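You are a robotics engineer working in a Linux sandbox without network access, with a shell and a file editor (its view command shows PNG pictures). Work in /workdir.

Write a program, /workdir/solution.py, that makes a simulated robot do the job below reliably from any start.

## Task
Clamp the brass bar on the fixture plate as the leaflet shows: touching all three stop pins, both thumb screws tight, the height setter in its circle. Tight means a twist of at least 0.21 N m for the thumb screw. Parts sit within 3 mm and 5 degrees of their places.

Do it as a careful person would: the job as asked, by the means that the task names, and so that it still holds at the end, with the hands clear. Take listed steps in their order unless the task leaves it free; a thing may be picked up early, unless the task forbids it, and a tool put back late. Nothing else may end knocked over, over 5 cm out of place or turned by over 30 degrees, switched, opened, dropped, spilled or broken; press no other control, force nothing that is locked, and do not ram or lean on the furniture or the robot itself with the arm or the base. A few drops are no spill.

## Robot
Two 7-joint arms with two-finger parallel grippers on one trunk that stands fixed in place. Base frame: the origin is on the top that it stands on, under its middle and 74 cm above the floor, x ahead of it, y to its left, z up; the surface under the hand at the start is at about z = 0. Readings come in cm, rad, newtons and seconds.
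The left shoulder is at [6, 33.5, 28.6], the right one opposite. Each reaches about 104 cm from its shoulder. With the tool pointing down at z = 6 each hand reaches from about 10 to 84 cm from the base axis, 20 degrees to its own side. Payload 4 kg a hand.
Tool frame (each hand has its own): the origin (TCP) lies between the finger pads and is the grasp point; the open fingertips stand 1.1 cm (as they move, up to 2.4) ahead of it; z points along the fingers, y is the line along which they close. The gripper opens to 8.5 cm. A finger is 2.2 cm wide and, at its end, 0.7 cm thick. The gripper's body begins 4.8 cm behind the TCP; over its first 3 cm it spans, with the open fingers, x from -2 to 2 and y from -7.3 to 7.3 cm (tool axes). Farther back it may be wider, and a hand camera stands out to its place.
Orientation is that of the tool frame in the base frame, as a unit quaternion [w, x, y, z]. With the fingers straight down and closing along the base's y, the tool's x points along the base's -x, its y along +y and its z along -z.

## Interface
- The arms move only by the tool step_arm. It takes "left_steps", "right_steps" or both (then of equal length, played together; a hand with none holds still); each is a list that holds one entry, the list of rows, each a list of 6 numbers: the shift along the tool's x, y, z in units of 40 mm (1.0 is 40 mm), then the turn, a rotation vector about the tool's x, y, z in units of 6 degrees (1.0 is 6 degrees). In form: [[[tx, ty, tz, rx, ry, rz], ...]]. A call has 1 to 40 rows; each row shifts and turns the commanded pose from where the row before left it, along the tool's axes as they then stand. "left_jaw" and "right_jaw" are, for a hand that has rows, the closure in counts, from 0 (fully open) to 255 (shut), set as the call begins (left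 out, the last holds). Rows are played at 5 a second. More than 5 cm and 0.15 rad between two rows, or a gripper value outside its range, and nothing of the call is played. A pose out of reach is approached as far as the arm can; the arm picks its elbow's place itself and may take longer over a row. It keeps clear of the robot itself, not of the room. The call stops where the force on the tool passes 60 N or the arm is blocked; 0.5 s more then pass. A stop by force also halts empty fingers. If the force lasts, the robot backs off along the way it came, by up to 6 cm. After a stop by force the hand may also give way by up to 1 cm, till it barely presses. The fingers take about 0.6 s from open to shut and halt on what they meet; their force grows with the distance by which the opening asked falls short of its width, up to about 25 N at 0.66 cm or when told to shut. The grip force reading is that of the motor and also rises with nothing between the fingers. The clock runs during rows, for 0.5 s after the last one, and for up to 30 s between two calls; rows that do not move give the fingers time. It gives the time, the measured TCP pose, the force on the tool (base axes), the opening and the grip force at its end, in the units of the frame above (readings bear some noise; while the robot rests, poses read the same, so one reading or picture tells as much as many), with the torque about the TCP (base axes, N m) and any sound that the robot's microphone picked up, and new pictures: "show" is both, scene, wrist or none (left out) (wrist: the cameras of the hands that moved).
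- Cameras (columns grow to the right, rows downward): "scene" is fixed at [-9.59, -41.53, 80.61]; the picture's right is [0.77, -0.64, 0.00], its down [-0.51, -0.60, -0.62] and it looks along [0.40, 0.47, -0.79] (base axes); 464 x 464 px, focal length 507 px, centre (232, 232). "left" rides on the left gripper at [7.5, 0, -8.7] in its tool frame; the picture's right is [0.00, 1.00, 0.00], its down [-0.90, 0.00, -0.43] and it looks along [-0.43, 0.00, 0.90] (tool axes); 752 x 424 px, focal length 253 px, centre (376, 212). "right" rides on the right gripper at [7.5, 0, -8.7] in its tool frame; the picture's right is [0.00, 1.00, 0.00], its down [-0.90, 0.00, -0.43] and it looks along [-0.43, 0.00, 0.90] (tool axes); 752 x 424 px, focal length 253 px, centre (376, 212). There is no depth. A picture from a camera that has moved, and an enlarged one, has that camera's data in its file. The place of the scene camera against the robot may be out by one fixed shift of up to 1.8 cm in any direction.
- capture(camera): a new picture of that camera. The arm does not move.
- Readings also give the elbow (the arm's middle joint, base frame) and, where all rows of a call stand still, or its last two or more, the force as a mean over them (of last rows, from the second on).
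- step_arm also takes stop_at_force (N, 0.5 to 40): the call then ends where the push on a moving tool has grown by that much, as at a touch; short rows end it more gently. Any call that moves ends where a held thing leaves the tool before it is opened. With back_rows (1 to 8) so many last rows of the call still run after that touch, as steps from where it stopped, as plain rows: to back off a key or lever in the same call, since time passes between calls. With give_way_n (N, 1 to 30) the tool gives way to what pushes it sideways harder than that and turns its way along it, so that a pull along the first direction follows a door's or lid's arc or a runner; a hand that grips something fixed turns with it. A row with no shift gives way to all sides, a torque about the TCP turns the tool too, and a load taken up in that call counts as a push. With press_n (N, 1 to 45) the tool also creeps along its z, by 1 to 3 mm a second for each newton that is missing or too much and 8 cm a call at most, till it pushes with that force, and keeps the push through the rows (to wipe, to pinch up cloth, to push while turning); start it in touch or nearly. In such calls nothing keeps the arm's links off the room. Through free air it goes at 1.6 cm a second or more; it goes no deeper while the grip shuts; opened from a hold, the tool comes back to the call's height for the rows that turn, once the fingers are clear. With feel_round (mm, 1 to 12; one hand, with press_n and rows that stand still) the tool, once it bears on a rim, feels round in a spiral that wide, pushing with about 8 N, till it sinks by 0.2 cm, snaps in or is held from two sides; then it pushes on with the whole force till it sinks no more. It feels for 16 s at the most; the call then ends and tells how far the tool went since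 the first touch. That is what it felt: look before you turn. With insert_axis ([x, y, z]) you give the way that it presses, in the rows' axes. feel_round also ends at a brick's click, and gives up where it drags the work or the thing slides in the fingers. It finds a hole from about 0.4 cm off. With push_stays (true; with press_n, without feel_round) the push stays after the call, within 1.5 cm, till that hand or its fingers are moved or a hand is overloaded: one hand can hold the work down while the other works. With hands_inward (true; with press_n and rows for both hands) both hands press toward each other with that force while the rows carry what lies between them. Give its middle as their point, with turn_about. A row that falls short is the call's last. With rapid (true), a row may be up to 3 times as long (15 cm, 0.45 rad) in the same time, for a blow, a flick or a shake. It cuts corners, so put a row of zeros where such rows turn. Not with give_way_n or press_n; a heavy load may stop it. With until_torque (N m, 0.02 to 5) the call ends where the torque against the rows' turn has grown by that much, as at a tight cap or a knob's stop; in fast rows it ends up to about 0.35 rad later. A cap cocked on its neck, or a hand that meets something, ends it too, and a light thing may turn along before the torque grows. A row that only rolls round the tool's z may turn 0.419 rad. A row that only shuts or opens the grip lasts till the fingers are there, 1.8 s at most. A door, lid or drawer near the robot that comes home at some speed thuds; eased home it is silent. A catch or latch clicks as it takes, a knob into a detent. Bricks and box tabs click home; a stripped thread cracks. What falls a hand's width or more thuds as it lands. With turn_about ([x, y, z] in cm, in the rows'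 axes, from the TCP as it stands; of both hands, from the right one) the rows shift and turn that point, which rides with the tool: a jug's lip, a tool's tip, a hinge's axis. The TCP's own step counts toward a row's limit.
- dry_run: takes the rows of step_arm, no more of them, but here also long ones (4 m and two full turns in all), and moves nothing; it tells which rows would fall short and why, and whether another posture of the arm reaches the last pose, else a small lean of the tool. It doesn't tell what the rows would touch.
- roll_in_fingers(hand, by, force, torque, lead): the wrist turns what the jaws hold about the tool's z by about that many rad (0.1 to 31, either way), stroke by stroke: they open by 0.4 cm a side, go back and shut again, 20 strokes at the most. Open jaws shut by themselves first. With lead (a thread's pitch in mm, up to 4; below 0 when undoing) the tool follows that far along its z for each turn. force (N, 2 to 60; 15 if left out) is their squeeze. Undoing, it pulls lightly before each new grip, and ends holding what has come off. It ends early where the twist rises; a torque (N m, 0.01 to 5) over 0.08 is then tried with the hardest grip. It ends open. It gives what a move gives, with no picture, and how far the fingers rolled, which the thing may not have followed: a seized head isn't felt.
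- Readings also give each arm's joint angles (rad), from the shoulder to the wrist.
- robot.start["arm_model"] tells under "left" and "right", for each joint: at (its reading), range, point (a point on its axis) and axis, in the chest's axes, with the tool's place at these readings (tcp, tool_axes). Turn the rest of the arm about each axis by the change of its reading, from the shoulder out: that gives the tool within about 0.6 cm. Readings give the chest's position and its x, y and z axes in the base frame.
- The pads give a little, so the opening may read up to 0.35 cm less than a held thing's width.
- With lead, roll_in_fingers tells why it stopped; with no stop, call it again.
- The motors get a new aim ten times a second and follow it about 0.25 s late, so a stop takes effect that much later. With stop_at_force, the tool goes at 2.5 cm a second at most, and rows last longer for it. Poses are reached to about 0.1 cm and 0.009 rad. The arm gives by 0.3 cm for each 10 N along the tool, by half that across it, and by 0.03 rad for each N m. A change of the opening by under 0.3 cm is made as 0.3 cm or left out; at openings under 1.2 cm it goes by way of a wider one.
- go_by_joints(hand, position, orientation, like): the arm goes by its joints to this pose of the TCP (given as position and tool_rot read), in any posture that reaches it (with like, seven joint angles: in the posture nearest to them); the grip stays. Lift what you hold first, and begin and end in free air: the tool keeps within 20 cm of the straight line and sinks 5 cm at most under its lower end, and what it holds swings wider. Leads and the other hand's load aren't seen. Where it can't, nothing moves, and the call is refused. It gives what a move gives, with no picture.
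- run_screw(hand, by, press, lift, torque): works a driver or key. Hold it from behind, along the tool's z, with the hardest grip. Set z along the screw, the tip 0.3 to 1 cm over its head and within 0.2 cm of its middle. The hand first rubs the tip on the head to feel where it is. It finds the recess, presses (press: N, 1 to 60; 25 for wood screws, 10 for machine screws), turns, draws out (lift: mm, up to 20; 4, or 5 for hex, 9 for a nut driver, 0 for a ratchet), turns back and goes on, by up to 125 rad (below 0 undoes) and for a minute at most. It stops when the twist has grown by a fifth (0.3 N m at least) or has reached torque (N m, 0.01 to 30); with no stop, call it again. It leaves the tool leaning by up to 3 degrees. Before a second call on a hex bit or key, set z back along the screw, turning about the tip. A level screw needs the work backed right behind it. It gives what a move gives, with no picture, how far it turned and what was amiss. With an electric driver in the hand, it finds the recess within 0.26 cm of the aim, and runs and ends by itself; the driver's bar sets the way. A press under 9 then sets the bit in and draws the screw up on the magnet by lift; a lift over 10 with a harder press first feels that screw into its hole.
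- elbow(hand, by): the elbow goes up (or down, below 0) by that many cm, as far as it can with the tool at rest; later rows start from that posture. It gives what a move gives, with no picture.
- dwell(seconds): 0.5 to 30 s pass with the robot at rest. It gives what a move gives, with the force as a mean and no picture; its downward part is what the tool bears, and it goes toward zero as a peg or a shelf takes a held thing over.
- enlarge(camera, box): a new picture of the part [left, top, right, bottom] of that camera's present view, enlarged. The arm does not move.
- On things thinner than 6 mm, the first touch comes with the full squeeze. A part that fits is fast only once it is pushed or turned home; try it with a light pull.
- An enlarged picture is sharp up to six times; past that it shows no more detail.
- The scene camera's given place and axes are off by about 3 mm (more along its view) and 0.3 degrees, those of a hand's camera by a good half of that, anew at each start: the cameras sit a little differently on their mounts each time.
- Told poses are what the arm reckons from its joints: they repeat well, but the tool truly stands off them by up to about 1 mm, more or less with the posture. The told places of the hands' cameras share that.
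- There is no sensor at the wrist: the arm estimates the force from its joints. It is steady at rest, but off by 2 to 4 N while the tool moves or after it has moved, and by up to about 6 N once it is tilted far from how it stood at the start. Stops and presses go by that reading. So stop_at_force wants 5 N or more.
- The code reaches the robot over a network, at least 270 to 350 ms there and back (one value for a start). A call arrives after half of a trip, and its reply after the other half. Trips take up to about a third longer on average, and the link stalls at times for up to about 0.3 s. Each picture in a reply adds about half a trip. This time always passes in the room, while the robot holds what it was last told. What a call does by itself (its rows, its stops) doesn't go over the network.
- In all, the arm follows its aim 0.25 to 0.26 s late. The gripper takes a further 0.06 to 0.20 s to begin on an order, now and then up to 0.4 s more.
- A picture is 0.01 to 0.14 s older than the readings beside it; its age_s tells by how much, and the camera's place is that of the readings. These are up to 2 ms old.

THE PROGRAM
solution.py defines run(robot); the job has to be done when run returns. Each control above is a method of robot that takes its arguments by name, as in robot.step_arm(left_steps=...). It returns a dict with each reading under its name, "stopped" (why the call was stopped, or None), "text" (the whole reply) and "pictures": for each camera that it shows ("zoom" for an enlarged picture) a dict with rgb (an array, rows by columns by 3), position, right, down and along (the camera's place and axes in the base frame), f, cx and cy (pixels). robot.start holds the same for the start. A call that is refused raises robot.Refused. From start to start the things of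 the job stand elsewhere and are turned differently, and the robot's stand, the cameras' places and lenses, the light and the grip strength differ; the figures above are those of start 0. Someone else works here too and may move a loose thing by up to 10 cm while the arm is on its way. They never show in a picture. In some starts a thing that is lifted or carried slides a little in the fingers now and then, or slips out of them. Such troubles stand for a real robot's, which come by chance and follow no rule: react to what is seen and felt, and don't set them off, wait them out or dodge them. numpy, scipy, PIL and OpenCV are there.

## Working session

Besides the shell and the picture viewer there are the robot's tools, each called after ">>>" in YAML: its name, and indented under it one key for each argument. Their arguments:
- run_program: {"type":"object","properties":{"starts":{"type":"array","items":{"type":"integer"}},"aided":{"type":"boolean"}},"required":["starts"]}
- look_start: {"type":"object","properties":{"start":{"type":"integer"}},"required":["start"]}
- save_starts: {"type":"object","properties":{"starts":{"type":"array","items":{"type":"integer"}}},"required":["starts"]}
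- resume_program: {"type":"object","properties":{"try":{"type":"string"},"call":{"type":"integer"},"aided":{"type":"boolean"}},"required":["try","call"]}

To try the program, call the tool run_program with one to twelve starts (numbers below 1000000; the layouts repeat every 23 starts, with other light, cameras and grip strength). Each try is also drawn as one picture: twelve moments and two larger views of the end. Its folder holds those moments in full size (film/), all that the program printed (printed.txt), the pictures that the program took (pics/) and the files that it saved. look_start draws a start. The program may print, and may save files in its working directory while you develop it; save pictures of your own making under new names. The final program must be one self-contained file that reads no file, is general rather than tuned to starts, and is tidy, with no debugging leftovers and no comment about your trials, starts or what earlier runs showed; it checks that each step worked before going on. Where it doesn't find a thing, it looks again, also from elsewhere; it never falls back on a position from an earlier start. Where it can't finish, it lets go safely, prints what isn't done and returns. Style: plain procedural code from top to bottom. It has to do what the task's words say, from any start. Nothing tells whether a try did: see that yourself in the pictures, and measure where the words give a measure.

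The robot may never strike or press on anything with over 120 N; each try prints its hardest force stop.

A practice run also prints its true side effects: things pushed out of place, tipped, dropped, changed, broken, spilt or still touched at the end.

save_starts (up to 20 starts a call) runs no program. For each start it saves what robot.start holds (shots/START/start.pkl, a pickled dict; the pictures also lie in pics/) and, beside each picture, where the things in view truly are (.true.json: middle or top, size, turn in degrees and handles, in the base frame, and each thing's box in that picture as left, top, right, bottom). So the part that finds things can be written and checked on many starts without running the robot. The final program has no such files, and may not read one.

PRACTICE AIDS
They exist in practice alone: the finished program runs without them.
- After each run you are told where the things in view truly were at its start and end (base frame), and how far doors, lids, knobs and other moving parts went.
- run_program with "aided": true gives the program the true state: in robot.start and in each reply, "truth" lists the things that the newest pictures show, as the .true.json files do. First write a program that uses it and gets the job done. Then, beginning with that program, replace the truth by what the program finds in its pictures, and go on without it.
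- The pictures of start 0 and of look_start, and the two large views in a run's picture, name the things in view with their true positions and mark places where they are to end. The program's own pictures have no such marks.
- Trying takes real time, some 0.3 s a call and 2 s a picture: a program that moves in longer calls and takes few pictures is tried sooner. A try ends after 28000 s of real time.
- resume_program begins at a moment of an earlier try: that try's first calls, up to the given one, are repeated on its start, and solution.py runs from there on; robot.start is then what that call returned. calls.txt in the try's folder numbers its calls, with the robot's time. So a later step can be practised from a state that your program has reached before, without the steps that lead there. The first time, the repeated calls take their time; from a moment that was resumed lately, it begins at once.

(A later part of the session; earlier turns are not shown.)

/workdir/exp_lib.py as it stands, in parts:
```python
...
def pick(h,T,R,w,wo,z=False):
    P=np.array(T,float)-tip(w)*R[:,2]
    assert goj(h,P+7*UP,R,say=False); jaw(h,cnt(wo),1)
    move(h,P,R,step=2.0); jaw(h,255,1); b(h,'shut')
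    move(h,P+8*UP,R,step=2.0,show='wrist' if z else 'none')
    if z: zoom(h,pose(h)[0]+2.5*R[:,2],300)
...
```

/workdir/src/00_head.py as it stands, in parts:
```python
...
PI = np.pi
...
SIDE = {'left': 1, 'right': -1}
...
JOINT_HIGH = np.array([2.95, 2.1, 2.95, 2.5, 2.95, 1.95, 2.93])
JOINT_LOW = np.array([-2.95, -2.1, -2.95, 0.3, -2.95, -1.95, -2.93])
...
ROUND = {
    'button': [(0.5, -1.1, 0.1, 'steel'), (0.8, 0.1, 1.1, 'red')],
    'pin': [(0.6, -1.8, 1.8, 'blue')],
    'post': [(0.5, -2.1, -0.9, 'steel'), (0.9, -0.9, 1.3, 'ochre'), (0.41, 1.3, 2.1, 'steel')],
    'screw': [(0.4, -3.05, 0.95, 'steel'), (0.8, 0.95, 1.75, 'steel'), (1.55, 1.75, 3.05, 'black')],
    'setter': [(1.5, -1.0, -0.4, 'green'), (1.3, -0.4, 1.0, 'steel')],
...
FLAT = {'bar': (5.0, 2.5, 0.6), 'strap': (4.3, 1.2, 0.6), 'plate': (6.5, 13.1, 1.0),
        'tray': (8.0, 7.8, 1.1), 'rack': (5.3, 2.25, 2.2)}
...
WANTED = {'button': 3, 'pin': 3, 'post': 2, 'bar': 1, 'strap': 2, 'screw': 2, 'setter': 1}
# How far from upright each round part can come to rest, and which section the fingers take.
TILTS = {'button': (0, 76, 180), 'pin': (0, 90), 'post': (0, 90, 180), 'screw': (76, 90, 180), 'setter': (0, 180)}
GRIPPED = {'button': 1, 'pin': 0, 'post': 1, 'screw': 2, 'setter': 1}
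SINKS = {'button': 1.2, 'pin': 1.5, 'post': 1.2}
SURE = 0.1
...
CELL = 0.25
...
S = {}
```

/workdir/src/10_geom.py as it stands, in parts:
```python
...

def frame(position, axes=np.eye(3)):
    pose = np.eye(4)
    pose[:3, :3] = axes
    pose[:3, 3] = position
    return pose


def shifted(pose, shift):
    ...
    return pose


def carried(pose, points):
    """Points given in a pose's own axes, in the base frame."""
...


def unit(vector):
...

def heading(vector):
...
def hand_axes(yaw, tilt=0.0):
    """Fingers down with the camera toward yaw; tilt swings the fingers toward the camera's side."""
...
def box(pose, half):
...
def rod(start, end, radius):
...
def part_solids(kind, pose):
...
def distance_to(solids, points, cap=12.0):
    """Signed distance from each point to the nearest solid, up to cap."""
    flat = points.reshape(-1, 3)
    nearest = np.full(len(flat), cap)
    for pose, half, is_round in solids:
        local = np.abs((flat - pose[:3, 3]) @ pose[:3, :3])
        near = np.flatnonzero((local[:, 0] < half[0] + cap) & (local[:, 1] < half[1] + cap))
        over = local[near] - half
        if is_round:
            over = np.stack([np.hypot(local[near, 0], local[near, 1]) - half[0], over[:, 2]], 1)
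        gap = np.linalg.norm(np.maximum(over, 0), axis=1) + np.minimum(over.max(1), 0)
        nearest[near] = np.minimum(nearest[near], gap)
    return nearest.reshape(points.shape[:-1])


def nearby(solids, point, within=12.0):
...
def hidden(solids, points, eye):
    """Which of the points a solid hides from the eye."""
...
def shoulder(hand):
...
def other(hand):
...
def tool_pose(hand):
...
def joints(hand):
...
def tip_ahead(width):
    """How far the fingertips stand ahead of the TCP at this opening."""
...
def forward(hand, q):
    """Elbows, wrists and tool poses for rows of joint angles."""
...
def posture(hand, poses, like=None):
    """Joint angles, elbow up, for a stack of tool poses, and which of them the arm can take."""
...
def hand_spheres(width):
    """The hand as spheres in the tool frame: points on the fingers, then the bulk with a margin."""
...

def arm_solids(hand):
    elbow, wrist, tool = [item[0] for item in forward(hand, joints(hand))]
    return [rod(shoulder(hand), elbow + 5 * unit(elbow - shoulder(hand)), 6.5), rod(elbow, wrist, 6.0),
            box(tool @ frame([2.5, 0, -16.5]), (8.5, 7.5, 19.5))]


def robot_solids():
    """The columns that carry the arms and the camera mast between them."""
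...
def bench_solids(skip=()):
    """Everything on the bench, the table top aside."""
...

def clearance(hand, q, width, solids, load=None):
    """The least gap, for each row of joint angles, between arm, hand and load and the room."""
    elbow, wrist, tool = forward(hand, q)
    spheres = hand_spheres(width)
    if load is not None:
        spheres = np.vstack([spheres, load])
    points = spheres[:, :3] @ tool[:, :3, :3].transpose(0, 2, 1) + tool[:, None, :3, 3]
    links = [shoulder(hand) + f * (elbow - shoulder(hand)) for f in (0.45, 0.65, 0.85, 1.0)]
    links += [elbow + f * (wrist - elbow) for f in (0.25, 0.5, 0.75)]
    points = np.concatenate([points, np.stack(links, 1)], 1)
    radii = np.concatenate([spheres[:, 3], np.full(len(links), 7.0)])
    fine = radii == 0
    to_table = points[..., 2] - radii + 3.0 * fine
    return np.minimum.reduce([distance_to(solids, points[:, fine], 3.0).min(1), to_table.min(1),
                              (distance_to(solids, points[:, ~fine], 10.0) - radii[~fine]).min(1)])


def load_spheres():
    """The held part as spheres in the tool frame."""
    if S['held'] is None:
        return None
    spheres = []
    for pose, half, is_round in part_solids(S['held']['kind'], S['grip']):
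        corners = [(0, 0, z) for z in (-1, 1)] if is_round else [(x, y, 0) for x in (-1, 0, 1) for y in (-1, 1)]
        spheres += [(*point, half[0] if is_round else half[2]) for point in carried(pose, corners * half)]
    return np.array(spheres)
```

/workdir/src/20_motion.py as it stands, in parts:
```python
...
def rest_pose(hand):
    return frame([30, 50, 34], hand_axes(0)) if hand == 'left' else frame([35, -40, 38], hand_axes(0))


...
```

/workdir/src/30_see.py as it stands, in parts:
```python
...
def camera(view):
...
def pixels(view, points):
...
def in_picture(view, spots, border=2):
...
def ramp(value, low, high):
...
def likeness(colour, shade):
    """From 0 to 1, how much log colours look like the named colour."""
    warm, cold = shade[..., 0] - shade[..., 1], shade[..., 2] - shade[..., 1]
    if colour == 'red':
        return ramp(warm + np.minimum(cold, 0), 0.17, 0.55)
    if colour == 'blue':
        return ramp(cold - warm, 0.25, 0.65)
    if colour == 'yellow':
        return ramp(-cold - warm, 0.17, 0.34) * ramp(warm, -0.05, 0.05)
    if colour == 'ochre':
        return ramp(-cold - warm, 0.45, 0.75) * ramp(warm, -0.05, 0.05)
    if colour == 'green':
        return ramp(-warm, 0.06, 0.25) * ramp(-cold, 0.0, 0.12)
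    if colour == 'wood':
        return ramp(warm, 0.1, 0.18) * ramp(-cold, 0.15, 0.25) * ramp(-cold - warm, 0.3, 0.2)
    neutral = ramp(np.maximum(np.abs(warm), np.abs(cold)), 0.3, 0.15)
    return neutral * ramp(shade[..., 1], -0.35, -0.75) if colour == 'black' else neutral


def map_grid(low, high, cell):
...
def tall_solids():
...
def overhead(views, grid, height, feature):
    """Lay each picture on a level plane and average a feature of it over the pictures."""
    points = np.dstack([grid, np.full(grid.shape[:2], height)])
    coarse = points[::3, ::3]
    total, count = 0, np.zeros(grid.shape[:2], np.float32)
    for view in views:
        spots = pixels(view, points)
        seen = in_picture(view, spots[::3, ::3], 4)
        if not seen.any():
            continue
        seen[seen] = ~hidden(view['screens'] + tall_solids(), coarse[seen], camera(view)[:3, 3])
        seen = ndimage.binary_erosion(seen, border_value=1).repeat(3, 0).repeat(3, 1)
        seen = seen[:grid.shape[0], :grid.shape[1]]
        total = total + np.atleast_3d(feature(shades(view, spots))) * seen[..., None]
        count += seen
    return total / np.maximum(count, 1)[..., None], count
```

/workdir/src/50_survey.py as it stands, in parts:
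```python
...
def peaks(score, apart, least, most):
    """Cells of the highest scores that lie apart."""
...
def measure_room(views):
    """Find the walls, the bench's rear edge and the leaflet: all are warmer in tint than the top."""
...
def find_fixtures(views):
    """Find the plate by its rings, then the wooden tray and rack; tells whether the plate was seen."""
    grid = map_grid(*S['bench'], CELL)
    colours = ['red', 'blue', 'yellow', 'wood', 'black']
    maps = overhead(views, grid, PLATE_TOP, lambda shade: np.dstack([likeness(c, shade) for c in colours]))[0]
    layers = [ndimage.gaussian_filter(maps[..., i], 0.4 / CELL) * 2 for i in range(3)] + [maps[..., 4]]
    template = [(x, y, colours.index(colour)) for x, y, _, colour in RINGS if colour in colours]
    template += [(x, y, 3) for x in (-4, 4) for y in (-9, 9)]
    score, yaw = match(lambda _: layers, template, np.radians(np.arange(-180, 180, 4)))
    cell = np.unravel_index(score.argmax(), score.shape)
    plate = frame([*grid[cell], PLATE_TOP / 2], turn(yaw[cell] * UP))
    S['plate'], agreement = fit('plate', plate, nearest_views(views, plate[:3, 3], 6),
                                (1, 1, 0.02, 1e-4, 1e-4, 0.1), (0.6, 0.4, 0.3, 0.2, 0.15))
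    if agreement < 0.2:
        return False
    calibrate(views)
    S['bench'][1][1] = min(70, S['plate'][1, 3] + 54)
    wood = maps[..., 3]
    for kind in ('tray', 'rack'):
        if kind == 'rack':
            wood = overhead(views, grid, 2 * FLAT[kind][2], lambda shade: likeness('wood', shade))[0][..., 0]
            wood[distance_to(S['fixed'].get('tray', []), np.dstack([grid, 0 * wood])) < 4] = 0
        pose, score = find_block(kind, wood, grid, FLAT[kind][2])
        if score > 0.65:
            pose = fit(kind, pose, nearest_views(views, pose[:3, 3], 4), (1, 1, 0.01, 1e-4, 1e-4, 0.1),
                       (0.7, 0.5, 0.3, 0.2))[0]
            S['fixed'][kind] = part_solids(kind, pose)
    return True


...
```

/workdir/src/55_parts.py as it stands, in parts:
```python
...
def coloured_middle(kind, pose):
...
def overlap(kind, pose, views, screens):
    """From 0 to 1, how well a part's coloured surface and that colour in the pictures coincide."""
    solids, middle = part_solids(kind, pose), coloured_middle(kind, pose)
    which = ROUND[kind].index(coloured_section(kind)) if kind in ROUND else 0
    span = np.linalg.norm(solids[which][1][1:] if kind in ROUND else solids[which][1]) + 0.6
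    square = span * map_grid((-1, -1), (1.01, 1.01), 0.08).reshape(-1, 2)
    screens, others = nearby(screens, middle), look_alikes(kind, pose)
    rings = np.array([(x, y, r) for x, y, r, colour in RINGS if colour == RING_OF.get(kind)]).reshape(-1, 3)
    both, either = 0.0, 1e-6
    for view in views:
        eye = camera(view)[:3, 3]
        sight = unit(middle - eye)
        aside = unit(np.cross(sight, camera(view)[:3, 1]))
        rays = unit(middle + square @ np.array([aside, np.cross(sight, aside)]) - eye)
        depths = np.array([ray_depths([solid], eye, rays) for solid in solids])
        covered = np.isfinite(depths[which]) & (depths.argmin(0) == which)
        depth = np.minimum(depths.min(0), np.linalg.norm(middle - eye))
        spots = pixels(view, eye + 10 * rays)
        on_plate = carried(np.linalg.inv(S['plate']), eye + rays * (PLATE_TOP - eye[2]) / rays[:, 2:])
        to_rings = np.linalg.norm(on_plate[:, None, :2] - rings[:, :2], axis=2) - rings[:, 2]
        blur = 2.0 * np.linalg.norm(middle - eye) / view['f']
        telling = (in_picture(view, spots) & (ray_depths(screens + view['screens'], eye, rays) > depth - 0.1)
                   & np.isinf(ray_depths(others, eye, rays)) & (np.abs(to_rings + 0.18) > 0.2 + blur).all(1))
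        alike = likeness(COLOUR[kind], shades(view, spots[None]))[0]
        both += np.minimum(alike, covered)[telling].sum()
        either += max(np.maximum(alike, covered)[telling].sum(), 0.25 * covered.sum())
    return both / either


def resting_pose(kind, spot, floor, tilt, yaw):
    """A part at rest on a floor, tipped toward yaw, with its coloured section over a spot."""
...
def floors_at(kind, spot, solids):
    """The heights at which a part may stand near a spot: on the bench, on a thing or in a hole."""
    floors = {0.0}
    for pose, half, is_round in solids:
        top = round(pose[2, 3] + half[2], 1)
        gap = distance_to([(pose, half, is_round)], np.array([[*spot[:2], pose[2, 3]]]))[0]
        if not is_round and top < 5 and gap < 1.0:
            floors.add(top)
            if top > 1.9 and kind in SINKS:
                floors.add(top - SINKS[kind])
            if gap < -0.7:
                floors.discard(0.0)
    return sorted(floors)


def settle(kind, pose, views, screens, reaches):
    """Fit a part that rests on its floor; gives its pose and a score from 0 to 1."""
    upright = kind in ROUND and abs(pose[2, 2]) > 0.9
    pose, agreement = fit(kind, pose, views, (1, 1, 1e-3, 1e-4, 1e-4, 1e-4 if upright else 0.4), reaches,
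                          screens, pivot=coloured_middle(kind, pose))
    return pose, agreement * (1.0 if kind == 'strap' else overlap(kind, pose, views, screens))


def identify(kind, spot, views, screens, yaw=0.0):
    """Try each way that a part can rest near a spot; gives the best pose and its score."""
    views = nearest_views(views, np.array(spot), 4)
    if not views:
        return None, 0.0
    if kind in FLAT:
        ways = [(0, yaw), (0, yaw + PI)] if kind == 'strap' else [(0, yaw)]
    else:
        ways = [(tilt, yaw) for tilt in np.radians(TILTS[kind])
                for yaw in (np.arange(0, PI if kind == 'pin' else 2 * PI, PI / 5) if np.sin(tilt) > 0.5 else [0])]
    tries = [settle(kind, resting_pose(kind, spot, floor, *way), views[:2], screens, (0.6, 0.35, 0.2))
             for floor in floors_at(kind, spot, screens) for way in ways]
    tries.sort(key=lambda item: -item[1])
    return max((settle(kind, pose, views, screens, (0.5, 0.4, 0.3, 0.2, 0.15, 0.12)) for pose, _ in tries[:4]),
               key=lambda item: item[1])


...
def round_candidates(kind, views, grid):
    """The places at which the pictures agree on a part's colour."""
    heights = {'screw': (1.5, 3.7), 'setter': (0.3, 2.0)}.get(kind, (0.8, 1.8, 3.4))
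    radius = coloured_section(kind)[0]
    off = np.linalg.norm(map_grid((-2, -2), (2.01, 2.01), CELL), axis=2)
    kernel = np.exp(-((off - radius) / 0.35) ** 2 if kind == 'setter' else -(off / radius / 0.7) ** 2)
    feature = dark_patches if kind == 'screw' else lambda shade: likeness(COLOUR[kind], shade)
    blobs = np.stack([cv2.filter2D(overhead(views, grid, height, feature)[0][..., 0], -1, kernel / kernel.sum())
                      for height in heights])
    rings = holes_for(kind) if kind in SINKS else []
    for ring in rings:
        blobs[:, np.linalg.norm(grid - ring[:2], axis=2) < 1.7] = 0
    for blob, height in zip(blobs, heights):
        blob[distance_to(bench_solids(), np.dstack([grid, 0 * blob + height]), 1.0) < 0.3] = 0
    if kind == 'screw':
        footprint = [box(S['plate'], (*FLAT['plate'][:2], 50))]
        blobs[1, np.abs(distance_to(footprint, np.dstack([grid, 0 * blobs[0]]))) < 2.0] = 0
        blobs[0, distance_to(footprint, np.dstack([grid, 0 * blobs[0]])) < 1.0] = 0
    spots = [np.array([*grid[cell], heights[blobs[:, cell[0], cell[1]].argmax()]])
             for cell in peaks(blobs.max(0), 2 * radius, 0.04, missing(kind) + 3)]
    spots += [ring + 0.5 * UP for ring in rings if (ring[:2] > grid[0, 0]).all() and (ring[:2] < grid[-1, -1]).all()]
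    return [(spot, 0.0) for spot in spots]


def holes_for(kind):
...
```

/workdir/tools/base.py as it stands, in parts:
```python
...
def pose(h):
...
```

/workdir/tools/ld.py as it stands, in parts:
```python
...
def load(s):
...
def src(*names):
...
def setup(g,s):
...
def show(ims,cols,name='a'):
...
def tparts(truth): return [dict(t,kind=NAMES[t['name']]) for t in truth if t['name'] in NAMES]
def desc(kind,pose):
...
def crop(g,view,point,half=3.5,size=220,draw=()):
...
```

```bash
cd /workdir; python3 - <<'E'
p='/workdir/src/55_parts.py'; t=open(p).read()
t=t.replace('''        ways = [(tilt, yaw) for tilt in np.radians(TILTS[kind])
                for yaw in (np.arange(0, PI if kind == 'pin' else 2 * PI, PI / 5) if np.sin(tilt) > 0.5 else [0])]''','''        yaws = np.arange(0, PI if kind == 'pin' else 2 * PI, PI / 10 if kind == 'screw' else PI / 6)
        ways = [(tilt, yaw) for tilt in np.radians(TILTS[kind]) for yaw in (yaws if np.sin(tilt) > 0.5 else [0])]''')
t=t.replace("if not is_round and top < 5 and gap < 1.0:","if not is_round and top < 5 and half[1] < 20 and gap < 1.0:")
t=t.replace("    return pose, agreement * (1.0","    odds = 0.8 if kind != 'button' and pose[2, 2] < -0.9 else 1.0\n    return pose, odds * agreement * (1.0")
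t=t.replace("blobs[1, np.abs(distance_to(footprint, np.dstack([grid, 0 * blobs[0]]))) < 2.0] = 0","blobs[1, distance_to(footprint + S['fixed'].get('tray', []), np.dstack([grid, 0 * blobs[0] + 1])) > -1.0] = 0")
open(p,'w').write(t)
p='/workdir/src/30_see.py'; t=open(p).read()
t=t.replace("ramp(-cold - warm, 0.45, 0.75)","ramp(-cold - warm, 0.35, 0.6)")
t=t.replace('''        seen[seen] = ~hidden(view['screens'] + tall_solids(), coarse[seen], camera(view)[:3, 3])
''','''        eye = camera(view)[:3, 3]
        below = eye + (coarse[seen] - eye) * eye[2] / max(eye[2] - height, 0.1)
        seen[seen] = ~hidden(view['screens'] + tall_solids(), below, eye)
''')
open(p,'w').write(t)
E
export OMP_NUM_THREADS=1 OPENBLAS_NUM_THREADS=1; (python3 /tmp/t3.py 0 1 2 3 4 5 6 7 8 9 10 11 > /tmp/o1 2>&1 & python3 /tmp/t3.py 12 13 14 15 16 17 18 19 20 21 22 > /tmp/o2 2>&1; wait); cat /tmp/o1 /tmp/o2 | sed 's/bar [^ ]* //'
```

```text
0 24s but 0.35/0.07 pin 0.35/0.05 pos 0.28/0.03 str 0.44/0.12 scr 0.00/0.23 set 0.21/0.01 ['button[35.8, 4.4, 0.7] t75 e0.8 got t0', 'screw[37.6, -6.1, 1.6] t90 e4.8 got t90', 'screw[8.3, -9.8, 1.6] t90 e0.5 got t76']
1 25s but 0.44/0.10 pin 0.38/0.09 pos 0.30/0.02 str 0.45/0.11 scr 0.27/0.03 set 0.16/0.01 []
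2 23s but 0.50/0.07 pin 0.49/0.11 pos 0.33/0.01 str 0.44/0.08 scr 0.27/0.08 set 0.24/0.01 []
3 21s but 0.51/0.08 pin 0.48/0.13 pos 0.28/0.02 str 0.44/0.09 scr 0.20/0.03 set 0.20/0.00 []
4 19s but 0.48/0.05 pin 0.39/0.11 pos 0.28/0.01 str 0.43/0.13 scr 0.11/0.03 set 0.22/0.01 ['screw[40.4, -13.0, 1.1] t76 e0.7 got t90']
5 23s but 0.43/0.12 pin 0.31/0.12 pos 0.19/0.03 str 0.37/0.11 scr 0.15/0.10 set 0.18/0.01 ['screw[16.1, -26.9, 1.6] t90 e0.7 got t76']
6 22s but 0.31/0.05 pin 0.42/0.16 pos 0.35/0.02 str 0.43/0.11 scr 0.10/0.02 set 0.23/0.01 ['screw[40.2, -42.3, 1.6] t90 e0.8 got t90']
7 22s but 0.50/0.07 pin 0.51/0.14 pos 0.38/0.03 str 0.43/0.12 scr 0.30/0.01 set 0.21/0.01 []
8 23s but 0.32/0.07 pin 0.56/0.10 pos 0.34/0.02 str 0.41/0.11 scr 0.00/0.14 set 0.20/0.00 ['screw[32.4, -32.4, 1.6] t90 e3.1 got t90']
9 22s but 0.46/0.04 pin 0.44/0.12 pos 0.20/0.01 str 0.42/0.13 scr 0.21/0.00 set 0.30/0.01 ['post[24.2, -14.0, 2.9] t0 e1.1 got t180']
10 22s but 0.44/0.05 pin 0.39/0.04 pos 0.22/0.03 str 0.43/0.10 scr 0.16/0.09 set 0.14/0.00 []
11 23s but 0.49/0.04 pin 0.43/0.07 pos 0.32/0.04 str 0.43/0.10 scr 0.29/0.02 set 0.18/0.01 []
12 25s but 0.55/0.04 pin 0.51/0.16 pos 0.32/0.02 str 0.47/0.22 scr 0.26/0.13 set 0.20/0.00 []
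13 25s but 0.51/0.05 pin 0.43/0.07 pos 0.41/0.02 str 0.44/0.08 scr 0.28/0.00 set 0.19/0.01 []
14 23s but 0.29/0.11 pin 0.38/0.09 pos 0.26/0.04 str 0.33/0.23 scr 0.13/0.00 set 0.16/0.01 ['screw[34.1, -63.0, 1.6] t90 e0.7 got t76']
15 20s but 0.47/0.06 pin 0.43/0.09 pos 0.31/0.09 str 0.45/0.10 scr 0.12/0.01 set 0.18/0.01 ['screw[37.3, -54.3, 1.6] t90 e0.5 got t76']
16 19s but 0.49/0.07 pin 0.43/0.08 pos 0.23/0.02 str 0.42/0.11 scr 0.22/0.02 set 0.13/0.01 []
17 23s but 0.41/0.06 pin 0.50/0.20 pos 0.34/0.01 str 0.48/0.00 scr 0.30/0.08 set 0.25/0.00 []
18 23s but 0.42/0.04 pin 0.46/0.07 pos 0.31/0.03 str 0.44/0.10 scr 0.25/0.01 set 0.22/0.01 []
19 22s but 0.49/0.03 pin 0.48/0.05 pos 0.35/0.01 str 0.42/0.12 scr 0.15/0.02 set 0.25/0.01 ['screw[22.9, -25.3, 1.6] t90 e0.6 got t90']
20 25s but 0.34/0.13 pin 0.24/0.10 pos 0.22/0.03 str 0.40/0.10 scr 0.17/0.13 set 0.17/0.01 ['screw[49.8, -29.0, 1.6] t90 e0.6 got t76', 'screw[14.1, 6.7, 1.6] t90 e0.5 got t90']
21 21s but 0.26/0.10 pin 0.31/0.09 pos 0.21/0.04 str 0.41/0.12 scr 0.16/0.09 set 0.23/0.00 ['screw[32.0, -9.3, 1.6] t90 e0.7 got t90']
22 24s but 0.46/0.07 pin 0.48/0.07 pos 0.31/0.05 str 0.42/0.07 scr 0.27/0.00 set 0.14/0.00 ['pin[38.4, -13.7, 1.8] t0 e0.5 got t0']
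```

```bash
cd /workdir; df -h /workdir | tail -1; python3 - <<'E'
p='/workdir/src/10_geom.py'; t=open(p).read()
t=t.replace('''def arm_solids(hand):
    elbow, wrist, tool = [item[0] for item in forward(hand, joints(hand))]''','''def arm_solids(hand, q=None):
    elbow, wrist, tool = [item[0] for item in forward(hand, joints(hand) if q is None else q)]''')
a=t.index("def clearance("); b=t.index("def load_spheres(")
t=t[:a]+'''def clearance(hand, q, width, solids, load=None, floor=0.0):
    """The least gap, for each row of joint angles, between arm, hand and load and the room."""
    elbow, wrist, tool = forward(hand, q)
    spheres = hand_spheres(width)
    if load is not None:
        spheres = np.vstack([spheres, load])
    points = spheres[:, :3] @ tool[:, :3, :3].transpose(0, 2, 1) + tool[:, None, :3, 3]
    links = [shoulder(hand) + f * (elbow - shoulder(hand)) for f in (0.45, 0.65, 0.85, 1.0)]
    links += [elbow + f * (wrist - elbow) for f in (0.25, 0.5, 0.75)]
    points = np.concatenate([points, np.stack(links, 1)], 1)
    radii = np.concatenate([spheres[:, 3], np.full(len(links), 7.0)])
    fine = radii == 0
    to_floor = (points[..., 2] - radii - floor - 0.1) * np.where(fine, 15, 1)
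    return np.minimum.reduce([distance_to(solids, points[:, fine], 3.0).min(1), to_floor.min(1),
                              (distance_to(solids, points[:, ~fine], 10.0) - radii[~fine]).min(1)])


'''+t[b:]
t=t.replace('''    for pose, half, is_round in solids:
        local = np.abs((flat''','''    middle, spread = (flat.max(0) + flat.min(0)) / 2, np.linalg.norm(np.ptp(flat, axis=0)) / 2
    for pose, half, is_round in nearby(solids, middle, spread + cap):
        local = np.abs((flat''')
t=t.replace('''def frame(position, axes=np.eye(3)):''','''def frame(position=0, axes=np.eye(3)):''')
open(p,'w').write(t)

p='/workdir/src/20_motion.py'; t=open(p).read()
t=t.replace('''    return frame([30, 50, 34], hand_axes(0)) if hand == 'left' else frame([35, -40, 38], hand_axes(0))
''','''    if hand == 'left':
        return frame([30, 50, 36], hand_axes(0))
    return frame([33, np.clip(S['bench'][0][1] + 9, -52, -39), 38], hand_axes(0))
''')
open(p,'w').write(t)

p='/workdir/src/00_head.py'; t=open(p).read()
t=t.replace(", 'setter': (0, 180)}",", 'setter': (0,)}")
t=t.replace("# How far from upright each round part can come to rest, and which section the fingers take.","# How far from upright each round part can come to rest (degrees).")
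t=t.replace("GRIPPED = {'button': 1, 'pin': 0, 'post': 1, 'screw': 2, 'setter': 1}\n","""# The width that the fingers take, and where along an upright or a flat part their tips go.
WIDTH = {'button': 1.6, 'pin': 1.2, 'post': 1.8, 'bar': 5.0, 'strap': 2.4, 'screw': 3.1, 'setter': 2.6}
HOLD_AT = {'button': (0.2,), 'pin': (0.8,), 'post': (0.0,), 'screw': (1.85,), 'setter': (-0.2,),
           'bar': (0.0, 1.0, -1.0, 2.0, -2.0), 'strap': (1.8, 0.6, 3.0, -1.0, -2.6)}
HOVER, PLAY = 6.5, 1.0
""")
open(p,'w').write(t)

p='/workdir/src/50_survey.py'; t=open(p).read()
t=t.replace('''    S['bench'][1][1] = min(70, S['plate'][1, 3] + 54)
''','''    S['bench'][1][1] = min(70, S['plate'][1, 3] + 54)
    S['fixed']['next place'] = [box(frame([50, S['bench'][1][1] + 50, 0]), (100, 50, 27))]
''')
open(p,'w').write(t)
E
cat > src/60_plan.py <<'E'
# ---------------------------------------------------------------- choosing grasps

def top_of(solid):
    return solid[0][2, 3] + np.abs(solid[0][2, :3]) @ solid[1]


def floor_under(pose, solids):
    """The height of what a part at this pose rests on."""
    column = pose[:3, 3] - np.outer(np.arange(0, 5, 0.5), UP)
    return max([0.0] + [top_of(solid) for solid in solids
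                        if top_of(solid) < pose[2, 3] + 0.2 and distance_to([solid], column).min() < 0])


def is_upright(pose):
    return pose[2, 2] > 0.9


def variants(kind, pose):
    """The poses, all with a level y axis, that a part's symmetry makes the same as this one."""
    if kind == 'strap':
        return [pose]
    step = PI / 12 if kind in ROUND and abs(pose[2, 2]) > 0.9 else PI
    poses = [pose @ frame(0, turn(angle * UP)) for angle in np.arange(0, 2 * PI, step)]
    return poses + [item @ frame(0, turn([0, PI, 0])) for item in poses if kind == 'pin' and step == PI]


def grasps(kind, pose, floor):
    """Tool poses that take a part, the part's pose in each, and what each costs."""
    upright = kind in ROUND and is_upright(pose)
    tools, grips, costs = [], [], []
    for variant in variants(kind, pose):
        for rank, along in enumerate(HOLD_AT[kind]):
            if upright:
                low = carried(variant, along * UP)
            else:
                low = carried(variant, [along, 0, 0]) if kind in FLAT else coloured_middle(kind, variant)
                low[2] = max(floor + 0.25, low[2] - 1.2)
            for side in (1, -1) if kind == 'strap' else (1,):
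                for tilt in np.radians([0, 15, 30, 40, 50, 60, -15, -30, -40]):
                    axes, lean = hand_axes(heading(np.cross(UP, side * variant[:3, 1])), tilt), np.sin(tilt)
                    tip = low + 1.1 * lean * axes[:, 0] + 1.1 * abs(lean) * (1 - abs(lean)) * UP
                    tools.append(frame(tip - tip_ahead(WIDTH[kind]) * axes[:, 2], axes))
                    grips.append(np.linalg.inv(tools[-1]) @ variant)
                    costs.append(0.25 * rank)
    return np.array(tools), np.array(grips), np.array(costs)


def merits(hand, tools, width, solids, floor):
    """How good each tool pose is to come down to from above; minus infinity where it cannot be."""
    idle = other(hand)
    solids = [solid for solid in solids if top_of(solid) > floor + 0.05]
    solids += arm_solids(idle, posture(idle, rest_pose(idle)[None])[0])
    lowest, possible = posture(hand, tools)
    gaps = np.where(possible & (tools[:, 2, 2] < -0.46), 1.4, -np.inf)
    for height in (0, 2, 4, HOVER):
        alive = np.flatnonzero(gaps > 0.2)
        if len(alive) == 0:
            break
        q, possible = posture(hand, shifted(tools[alive], height * UP))
        possible &= np.abs(q - lowest[alive]).max(1) < 0.7
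        gap = clearance(hand, q, width, solids, floor=floor) - 0.1 * height
        gaps[alive] = np.where(possible, np.minimum(gaps[alive], gap), -np.inf)
    strain = ramp(np.minimum(lowest - JOINT_LOW, JOINT_HIGH - lowest), 0.2, 0).sum(1)
    return np.where(gaps > 0.2, 2 * np.sqrt(np.abs(gaps)) + 2 * tools[:, 2, 2] ** 2 - 0.5 * strain, -np.inf)


def pick_options(kind, pose, solids):
    """For each hand and each way to hold a part, the best way to pick it up."""
    floor = floor_under(pose, solids)
    tools, grips, costs = grasps(kind, pose, floor)
    best = {}
    for hand in SIDE:
        here = tool_pose(hand)
        away = (np.linalg.norm(tools[:, :3, 3] + HOVER * UP - here[:3, 3], axis=1) / 3
                + np.linalg.norm(tools[:, :3, :3] - here[:3, :3], axis=(1, 2)) * 2)
        merit = (merits(hand, tools, WIDTH[kind] + PLAY, solids, floor) - costs
                 - 0.5 * np.minimum(away, 1) - 0.02 * away)
        for i in np.argsort(-merit):
            if np.isfinite(merit[i]):
                best.setdefault((hand, *np.round(grips[i][:3, 2:].ravel(), 2), round(grips[i][0, 0], 2)),
                                {'hand': hand, 'pick': tools[i], 'grip': grips[i], 'merit': merit[i]})
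    return list(best.values())


def transfer(kind, picks, target, solids, final):
    """The best of the picks from which the part can be put down at a target, or None."""
    poses = np.array(variants(kind, target))
    moves = []
    for hand in SIDE:
        usable = [pick for pick in picks if pick['hand'] == hand and (not final or suits(kind, pick['grip']))]
        if not usable:
            continue
        tools = np.concatenate([poses @ np.linalg.inv(pick['grip']) for pick in usable])
        starts = np.repeat(posture(hand, np.array([pick['pick'] for pick in usable]))[0], len(poses), 0)
        merit = (merits(hand, tools, WIDTH[kind] + PLAY, solids, floor_under(target, solids))
                 + np.repeat([pick['merit'] for pick in usable], len(poses))
                 - 0.05 * np.abs(posture(hand, tools)[0] - starts).max(1))
        i = merit.argmax()
        if np.isfinite(merit[i]):
            moves.append(dict(usable[i // len(poses)], place=tools[i], target=poses[i % len(poses)],
                              merit=merit[i], final=final))
    return max(moves, key=lambda move: move['merit'], default=None)


def suits(kind, grip):
    """Whether a part so held can be fitted: straight below the hand, a screw also toward the camera."""
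    return grip[2, 2] < -0.99 or (kind == 'screw' and grip[2, 2] < -0.45 and grip[0, 2] < 0)


def free_spots(kind, solids):
    """A few open places on the bench that both hands reach."""
    grid = map_grid((12, -40), (56, 40), CELL * 4)
    points = np.dstack([grid, np.full(grid.shape[:2], 0.5)])
    room = distance_to(solids, points, 10.0)
    score = room - 0.04 * np.linalg.norm(grid - S['plate'][:2, 3], axis=2)
    for hand in SIDE:
        reach = np.linalg.norm(grid - shoulder(hand)[:2], axis=2)
        score -= 3 * ramp(reach, 31, 25) + 3 * ramp(reach, 62, 68)
    score[room < (7.0 if kind in ('bar', 'strap', 'screw') else 4.0)] = -np.inf
    return [grid[cell] for cell in peaks(score, 7 * CELL, -20, 4)]


def plan(part, goal):
    """The next move of a part: to its goal, else to an open place from where the goal is nearer.

    With no goal, it is only moved out of the way.
    """
    kind, solids = part['kind'], bench_solids([part])
    picks = pick_options(kind, part['pose'], solids)
    move = None if goal is None else transfer(kind, picks, goal, solids, True)
    if move or not picks:
        return move
    for tilt in np.radians(TILTS.get(kind, (0,))):
        lying = kind in FLAT or np.sin(tilt) > 0.5
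        for spot in free_spots(kind, solids):
            targets = [resting_pose(kind, spot, 0, tilt, yaw) for yaw in np.arange(0, 2 * PI, PI / 4 if lying else 7)]
            moves = [transfer(kind, picks, target, solids, False) for target in targets]
            for move in sorted(filter(None, moves), key=lambda item: -item['merit']):
                if goal is None or tilt > 3:
                    return move
                last = kind in FLAT or kind == 'screw' or not lying
                then = goal if last else resting_pose(kind, spot, 0, 0, 0)
                if transfer(kind, pick_options(kind, move['target'], solids), then, solids, last):
                    return move
    return None


def goals():
    """The leaflet's steps up to the thumb screws: each part's kind and its pose on the plate."""
    steps = []
    for kind in SINKS:
        height = ROUND[kind][-1][2] - SINKS[kind]
        steps += [(kind, frame(hole + height * UP)) for hole in holes_for(kind)]
    steps.append(('bar', S['plate'] @ frame([0, 0, 2.6], turn(PI / 2 * UP))))
    steps += [('strap', S['plate'] @ frame([0, 7.7 * s, 3.8], turn(s * PI / 2 * UP))) for s in (-1, 1)]
    steps += [('screw', S['plate'] @ frame([0, 7.6 * s, 3.85])) for s in (-1, 1)]
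    return steps + [('setter', S['plate'] @ frame([0, 0, 4.2]))]


E
cat >> tools/ld.py <<'E'
def true_pose(g,t):
    turn,frame,UP=g['turn'],g['frame'],g['UP']; k=t['kind']
    if k in g['FLAT']: return frame(t['centre'],turn(np.radians(t['yaw'])*UP))
    return frame(t['centre'],turn(np.radians(t['yaw']+180)*UP)@turn([0,np.radians(t['tilt']),0]))
def tdesc(tool):
    return '(%.0f,%.0f) y%.0f t%.0f'%(*tool[:2,3],np.degrees(np.arctan2(tool[1,0],tool[0,0])),np.degrees(np.arcsin(tool[2,0])))
E
cat > /tmp/t5.py <<'E'
import sys,time,pickle,os; sys.path.insert(0,'/workdir/tools')
from ld import *
g=src(); globals().update(g)
for s in map(int,sys.argv[1:]):
    f=f'/tmp/world{s}.pkl'
    if not os.path.exists(f):
        views,truth=setup(g,s); T=tparts(truth); measure_room(views); find_fixtures(views)
        pickle.dump(({k:(v if k!='now' else {a:b for a,b in v.items() if a!='pictures'}) for k,v in S.items()},T),open(f,'wb'))
    W,T=pickle.load(open(f,'rb')); S.clear(); S.update(W)
    S['parts']=[dict(kind=t['kind'],pose=true_pose(g,t),home=None) for t in T]
    t0=time.time(); out=[]
    for kind,goal in goals():
        seq=''
        for it in range(6):
            ms=[(plan(p,goal),p) for p in S['parts'] if p['kind']==kind and p['home'] is None]
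            ms=[m for m in ms if m[0]]
            if not ms: seq+='FAIL'+str([desc(kind,p['pose']) for p in S['parts'] if p['kind']==kind and p['home'] is None]); break
            m,p=max(ms,key=lambda m:m[0]['merit']+10*m[0]['final'])
            tl=lambda T:'%.0f'%abs(0) if abs(T[2,0])<.01 else '%.0f'%np.degrees(np.arcsin(T[2,0]))
            seq+=m['hand'][0]+('' if tl(m['pick'])=='0'==tl(m['place']) else '%s>%s'%(tl(m['pick']),tl(m['place'])))
            p['pose']=m['target']
            if m['final']: p['home']=goal; break
        out.append(seq)
    print(s,'%.0fs'%(time.time()-t0),' '.join(out))
E
export OMP_NUM_THREADS=1 OPENBLAS_NUM_THREADS=1; (python3 /tmp/t5.py 0 1 2 3 4 5 6 7 8 9 10 11 > /tmp/o1 2>&1 & python3 /tmp/t5.py 12 13 14 15 16 17 18 19 20 21 22 > /tmp/o2 2>&1; wait); cat /tmp/o1 /tmp/o2
```

```text
/dev/vda        252G  2.4G   79G   3% /
0 3s l r l-15>60r l l r r l l r l r15>1l30>-46 r-15>-29l30>-46 l-15>-15r
1 2s r r r l r r l r r-30>-30l r l l40>-50 l30>-60 r
2 2s r r l r l l l l r-15>-15r l l r40>-50 r30>-60 r-30>-30r
3 3s l l-15>-15r r-30>-30r l r l r l r r r-15>-15r r30>-60 l0>-14l30>-46 l
4 2s l l r r r l-15>-15r l r l-15>-15l r r l50>-40 FAIL['screw(40.4,-13.0,1.1) t76 y13'] r
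5 4s l r r-30>-30r l l-15>-15r l-40>50r r l r r r l-15>-29l30>-46 r0>14l50>-26 l
6 7s r l-15>-15rrrrr rrrrrr l l l l r l r r l60>-30 r-15>-1l30>-46 l-30>-30r
7 3s r l r l r-15>-15r l-30>60r r l r r l r50>-40 FAIL['screw(47.8,-44.6,1.6) t90 y-37'] l-30>-30r
8 9s r llllll llllll l r r15>15r l l r-15>-15r r r l0>-14r40>-36 FAIL['screw(17.1,-33.1,1.6) t90 y-73'] l
9 5s r l l-40>-40l r FAIL['pin(41.6,15.3,1.8) t0 y-180', 'pin(9.2,-19.2,1.8) t0 y-180'] l l rl l l r-30>-30l r-15>-29l30>-46 l-15>-29r50>-26 r
10 3s r r r-30>-30r l l50>-40r FAIL['pin(39.8,13.2,0.6) t90 y-103'] l r l r r l30>-60 r15>1r30>-46 r
11 3s l r r30>30r l l r r l15>15r l r r l40>-50 l40>-50 r
12 3s r l r-15>-15r l l r-15>-15r r r-15>-15l r r r l30>-60 l-15>-29l30>-46 r
13 2s r r r l r r r FAIL['post(35.1,9.2,0.9) t90 y30'] r l r-15>-15r l0>14r30>-46 r-40>-40l40>-50 r
14 2s r r-40>50l FAIL['button(8.3,2.9,1.1) t0 y-180'] r r l-15>-15l r l r l r-30>-30l r30>-60 r30>-60 r
15 2s r r r r r r l l-30>-30l l l r-30>-30r l40>-50 r30>-60 r
16 2s l r r15>15r r r r l r50>-40r l r l-15>-15r r50>-40 r40>-50 l
17 2s r r FAIL['button(34.0,21.6,0.7) t75 y-95'] l l l-15>-15r r r-30>-30r l15>15r r r l50>-40 r-30>-44l30>-46 r
18 2s l l r50>-40r r r l r l15>15l l l l30>30r l60>-30 r30>-60 r
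19 4s r r FAIL['button(7.7,-2.3,1.1) t0 y-180'] r r r r-15>-15r r-30>-30l r r FAIL['strap(12.9,-23.5,0.6) t0 y125'] r-30>-16r40>-36 FAIL['screw(18.0,-35.0,1.6) t90 y-70'] r
20 4s l r r-15>-1l-30>46r r l r-15>-15r r l l r l r30>-60 r-15>-29r30>-46 l
21 5s l l llllll r r15>15l l-40>-40l l r-15>-15l r l r l40>-50 r0>-14l30>-46 l
22 3s r r FAIL['button(41.9,12.2,1.1) t0 y-180'] r r l r r-15>-15l r-30>-30r r r l60>-30 l50>-40 l
```

```bash
cd /workdir; cat > /tmp/t6.py <<'E'
import sys,time,pickle,os; sys.path.insert(0,'/workdir/tools')
from ld import *
g=src(); globals().update(g)
import collections
for s,xy in [(4,(40.4,-13)),(7,(47.8,-44.6)),(8,(17.1,-33.1)),(9,(41.6,15.3)),(9,(9.2,-19.2)),(10,(39.8,13.2)),(13,(35.1,9.2)),(14,(8.3,2.9)),(17,(34,21.6)),(19,(7.7,-2.3)),(19,(12.9,-23.5)),(19,(18,-35)),(22,(41.9,12.2))]:
    W,T=pickle.load(open(f'/tmp/world{s}.pkl','rb')); S.clear(); S.update(W)
    S['parts']=[dict(kind=t['kind'],pose=true_pose(g,t),home=None) for t in T]
    p=min(S['parts'],key=lambda p:np.linalg.norm(p['pose'][:2,3]-xy)); kind=p['kind']
    groups=dict(S['fixed']); groups['robot']=robot_solids()
    for q in S['parts']:
        if q is not p: groups[desc(q['kind'],q['pose'])]=part_solids(q['kind'],q['pose'])
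    tools,grips,c=grasps(kind,p['pose'],0); res=[]
    for h in SIDE:
        groups['idle']=arm_solids(other(h),posture(other(h),rest_pose(other(h))[None])[0])
        q,ok=posture(h,tools); q2,ok2=posture(h,shifted(tools,HOVER*UP)); ok&=ok2
        if not ok.any(): res.append((-9,h+' noIK')); continue
        G=np.array([np.minimum(clearance(h,q[ok],WIDTH[kind]+PLAY,v),clearance(h,q2[ok],WIDTH[kind]+PLAY,v)-.65) for v in groups.values()]+[clearance(h,q[ok],WIDTH[kind]+PLAY,[])-1e-3])
        m=G.min(0)
        for i in np.argsort(-m)[:2]: res.append((m[i],'%s %s gap %.2f %s'%(h[0],tdesc(tools[ok][i]).split(') ')[1],m[i],(list(groups)+['floor'])[G[:,i].argmin()].split(' t')[0])))
    print(s,desc(kind,p['pose']),'plate',S['plate'][:2,3].round(0),'|',' | '.join(r[1] for r in sorted(res,reverse=True)[:3]))
for s in (0,14,17,18,20): print([t['tilt'] for t in pickle.load(open(f'/tmp/world{s}.pkl','rb'))[1] if t['kind']=='button'])
E
python3 /tmp/t6.py
```

```text
4 screw(40.4,-13.0,1.1) t76 y13 plate [31. -1.] | l y-167 t30 gap -0.59 plate | r y13 t0 gap -0.70 plate | l y13 t0 gap -0.70 plate
7 screw(47.8,-44.6,1.6) t90 y-37 plate [ 31. -11.] | r y-37 t-40 gap 0.47 rack | r y-37 t-30 gap 0.34 rack | l y143 t-30 gap -1.01 rack
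8 screw(17.1,-33.1,1.6) t90 y-73 plate [ 31. -11.] | l y-73 t50 gap -0.71 robot | l y107 t-40 gap -0.73 robot | right noIK
9 pin(41.6,15.3,1.8) t0 y-180 plate [ 21. -11.] | r y89 t-15 gap 2.35 walls | r y104 t0 gap 2.35 walls | l y89 t-30 gap 2.35 walls
9 pin(9.2,-19.2,1.8) t0 y-180 plate [ 21. -11.] | r y63 t-30 gap 2.35 walls | r y153 t-40 gap 2.35 walls | l y63 t-30 gap 2.35 walls
10 pin(39.8,13.2,0.6) t90 y-103 plate [31.  9.] | l y-103 t50 gap -0.05 plate | l y-103 t50 gap -0.05 plate | r y77 t15 gap -0.27 plate
13 post(35.1,9.2,0.9) t90 y30 plate [26. -6.] | r y30 t50 gap -0.24 tray | r y30 t40 gap -0.36 tray | l y30 t40 gap -0.36 tray
14 button(8.3,2.9,1.1) t0 y-180 plate [ 31. -21.] | r y-167 t60 gap -0.10 robot | r y-167 t50 gap -0.24 robot | l y13 t-15 gap -0.35 robot
17 button(34.0,21.6,0.7) t75 y-95 plate [26. 14.] | l y85 t50 gap -0.82 plate | r y85 t50 gap -0.82 plate | r y-95 t-40 gap -0.85 plate
19 button(7.7,-2.3,1.1) t0 y-180 plate [26. -6.] | l y175 t60 gap -0.82 robot | l y160 t60 gap -0.92 pin(18.6,-5.6,1.8) | r y-20 t-15 gap -0.98 robot
19 strap(12.9,-23.5,0.6) t0 y125 plate [26. -6.] | l y125 t0 gap 0.09 idle | l y125 t0 gap -0.50 idle | r y125 t-30 gap -2.44 robot
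19 screw(18.0,-35.0,1.6) t90 y-70 plate [26. -6.] | r y-70 t-40 gap 1.80 floor | l y-70 t50 gap -1.58 robot | l y-70 t60 gap -2.01 robot
22 button(41.9,12.2,1.1) t0 y-180 plate [31. -6.] | r y-178 t30 gap 0.06 tray | l y-178 t30 gap 0.06 tray | r y2 t50 gap 0.05 tray
[0, 75, 0]
[0, 90, 0]
[0, 75, 0]
[0, 90, 0]
[0, 90, 0]
```

```bash
cd /workdir; cat >> tools/ld.py <<'E'
def wire(g,view,solids,point,half,size):
    im=crop(g,view,point,half,size)[::-1,::-1].copy()
    c=g['pixels'](view,np.array(point,float)); sc=view['f']/((np.array(point)-g['camera'](view)[:3,3])@g['camera'](view)[:3,2]); k=size/(2*half*sc)
    for pose,h,rd in solids:
        a=np.linspace(0,2*np.pi,40) if rd else np.pi/4+np.arange(5)*np.pi/2
        ring=np.stack([np.cos(a),np.sin(a)],1)*(1 if rd else 2**.5)
        for z in (-1,1):
            P=g['carried'](pose,np.column_stack([ring,0*a+z])*h)
            u=(g['pixels'](view,P)-c)*k+size/2
            if np.abs(u).max()<1e4: cv2.polylines(im,[u.astype(np.int32)],False,(0,255,0),1)
    return np.ascontiguousarray(im[::-1,::-1])
E
cat > /tmp/t4.py <<'E'
import sys,time; sys.path.insert(0,'/workdir/tools')
from ld import *
g=src(); globals().update(g)
views,truth=setup(g,19); measure_room(views); find_fixtures(views)
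p=np.array([3,0,5.])
vs=[v for v in views if in_picture(v,pixels(v,p),30)]
ims=[wire(g,v,robot_solids(),p,13,440) for v in vs][:6]
ims=[(255*(i/255.)**.6).astype(np.uint8) for i in ims]
show(ims,3)
E
python3 /tmp/t4.py
```

```text
(no output)
```

View /workdir/view/a.png

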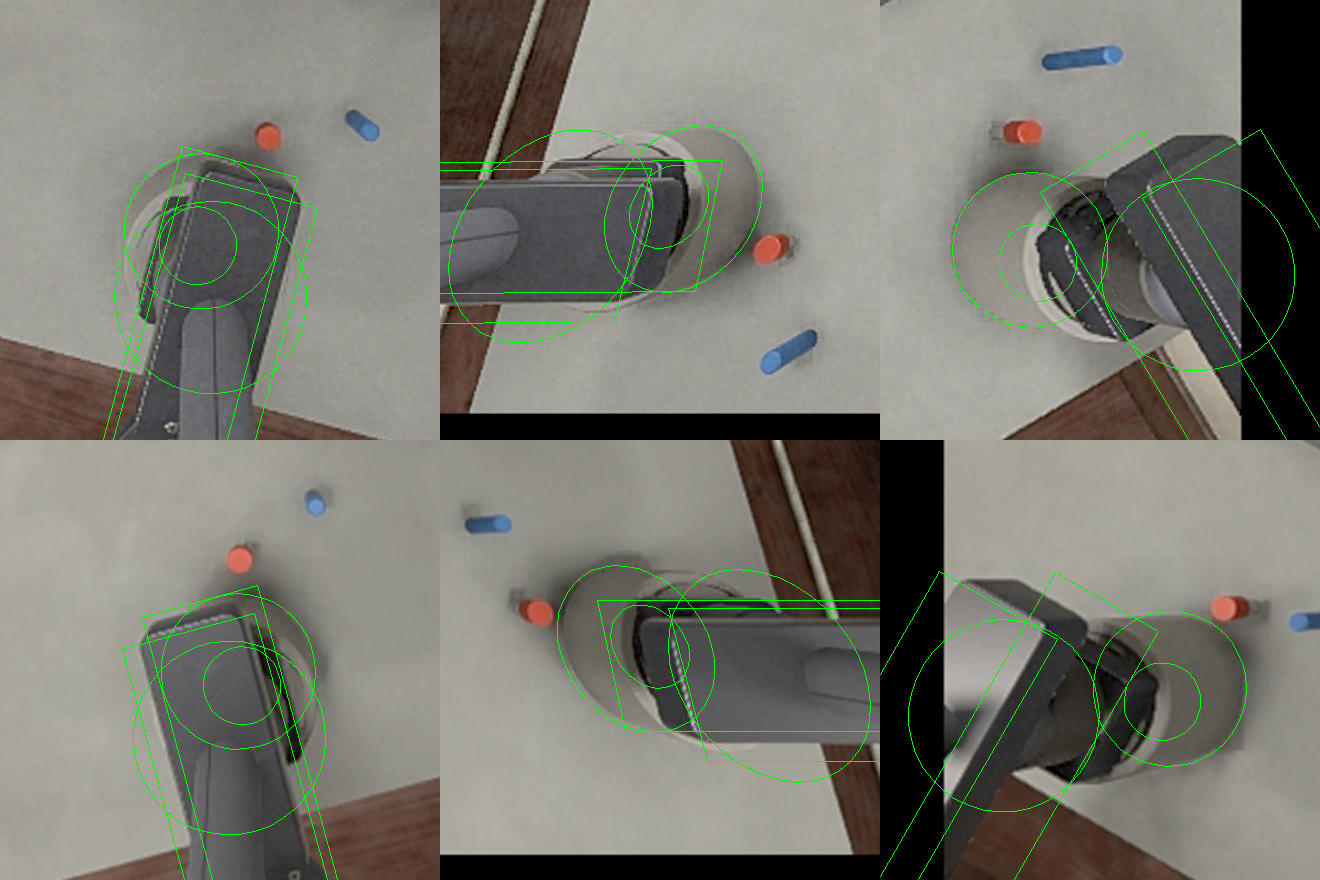

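```bash
cd /workdir; cat > /tmp/t4.py <<'E'
import sys,time; sys.path.insert(0,'/workdir/tools')
from ld import *
g=src(); globals().update(g)
views,truth=setup(g,19); measure_room(views); find_fixtures(views)
p=np.array([3,0,5.])
vs=[v for v in views if in_picture(v,pixels(v,p),30)][:6]
def tri(obs):
    A=np.zeros((3,3));b=np.zeros(3);R=[]
    for i,x,y in obs:
        v=vs[i]; C=camera(v); c=pixels(v,p); sc=v['f']/((p-C[:3,3])@C[:3,2]); k=440/(26*sc)
        u=c+(np.array([440-(x-440*(i%3)),440-(y-440*(i//3))])-220)/k
        d=unit(C[:3,:3]@np.append((u-v['centre'])/v['f'],1)); M=np.eye(3)-np.outer(d,d); A+=M; b+=M@C[:3,3]; R.append((M,C[:3,3]))
    X=np.linalg.solve(A,b); return X.round(1),[round(float(np.linalg.norm(M@(X-c))),2) for M,c in R]
print([camera(v)[:3,3].round(0) for v in vs])
print('top +y',tri([(0,207,172),(1,652,186),(3,147,640),(4,697,736),(2,1148,186)]))
print('top -y',tri([(0,293,197),(1,632,302),(3,232,618),(4,672,632),(5,1058,622)]))
print('low +y',tri([(1,682,182),(4,664,726),(2,1108,180)]))
print('low -y',tri([(1,664,282),(4,647,620),(5,1083,622)]))
ims=[wire(g,v,[rod([0,0,0],[0,0,6.5],5.1),box(frame([-4.2,0,14]),(7.5,2.6,1.5)),box(frame([0,0,7.5]),(4,4,1))],p,13,440) for v in vs][:6]
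ims=[(255*(i/255.)**.6).astype(np.uint8) for i in ims]
show(ims,3)
E
python3 /tmp/t4.py
```

```text
[array([17.,  7., 41.]), array([34.,  6., 40.]), array([29., 37., 41.]), array([17., -7., 41.]), array([34., -6., 40.]), array([ 29., -37.,  41.])]
top +y (array([ 7.1,  2.4, 10.4]), [0.18, 0.18, 0.15, 0.14, 0.09])
top -y (array([ 7.1, -2.3, 10.3]), [0.16, 0.37, 0.24, 0.26, 0.31])
low +y (array([7.3, 2.4, 8.9]), [0.11, 0.14, 0.17])
low -y (array([ 7.2, -2.4,  9.1]), [0.32, 0.39, 0.09])
```

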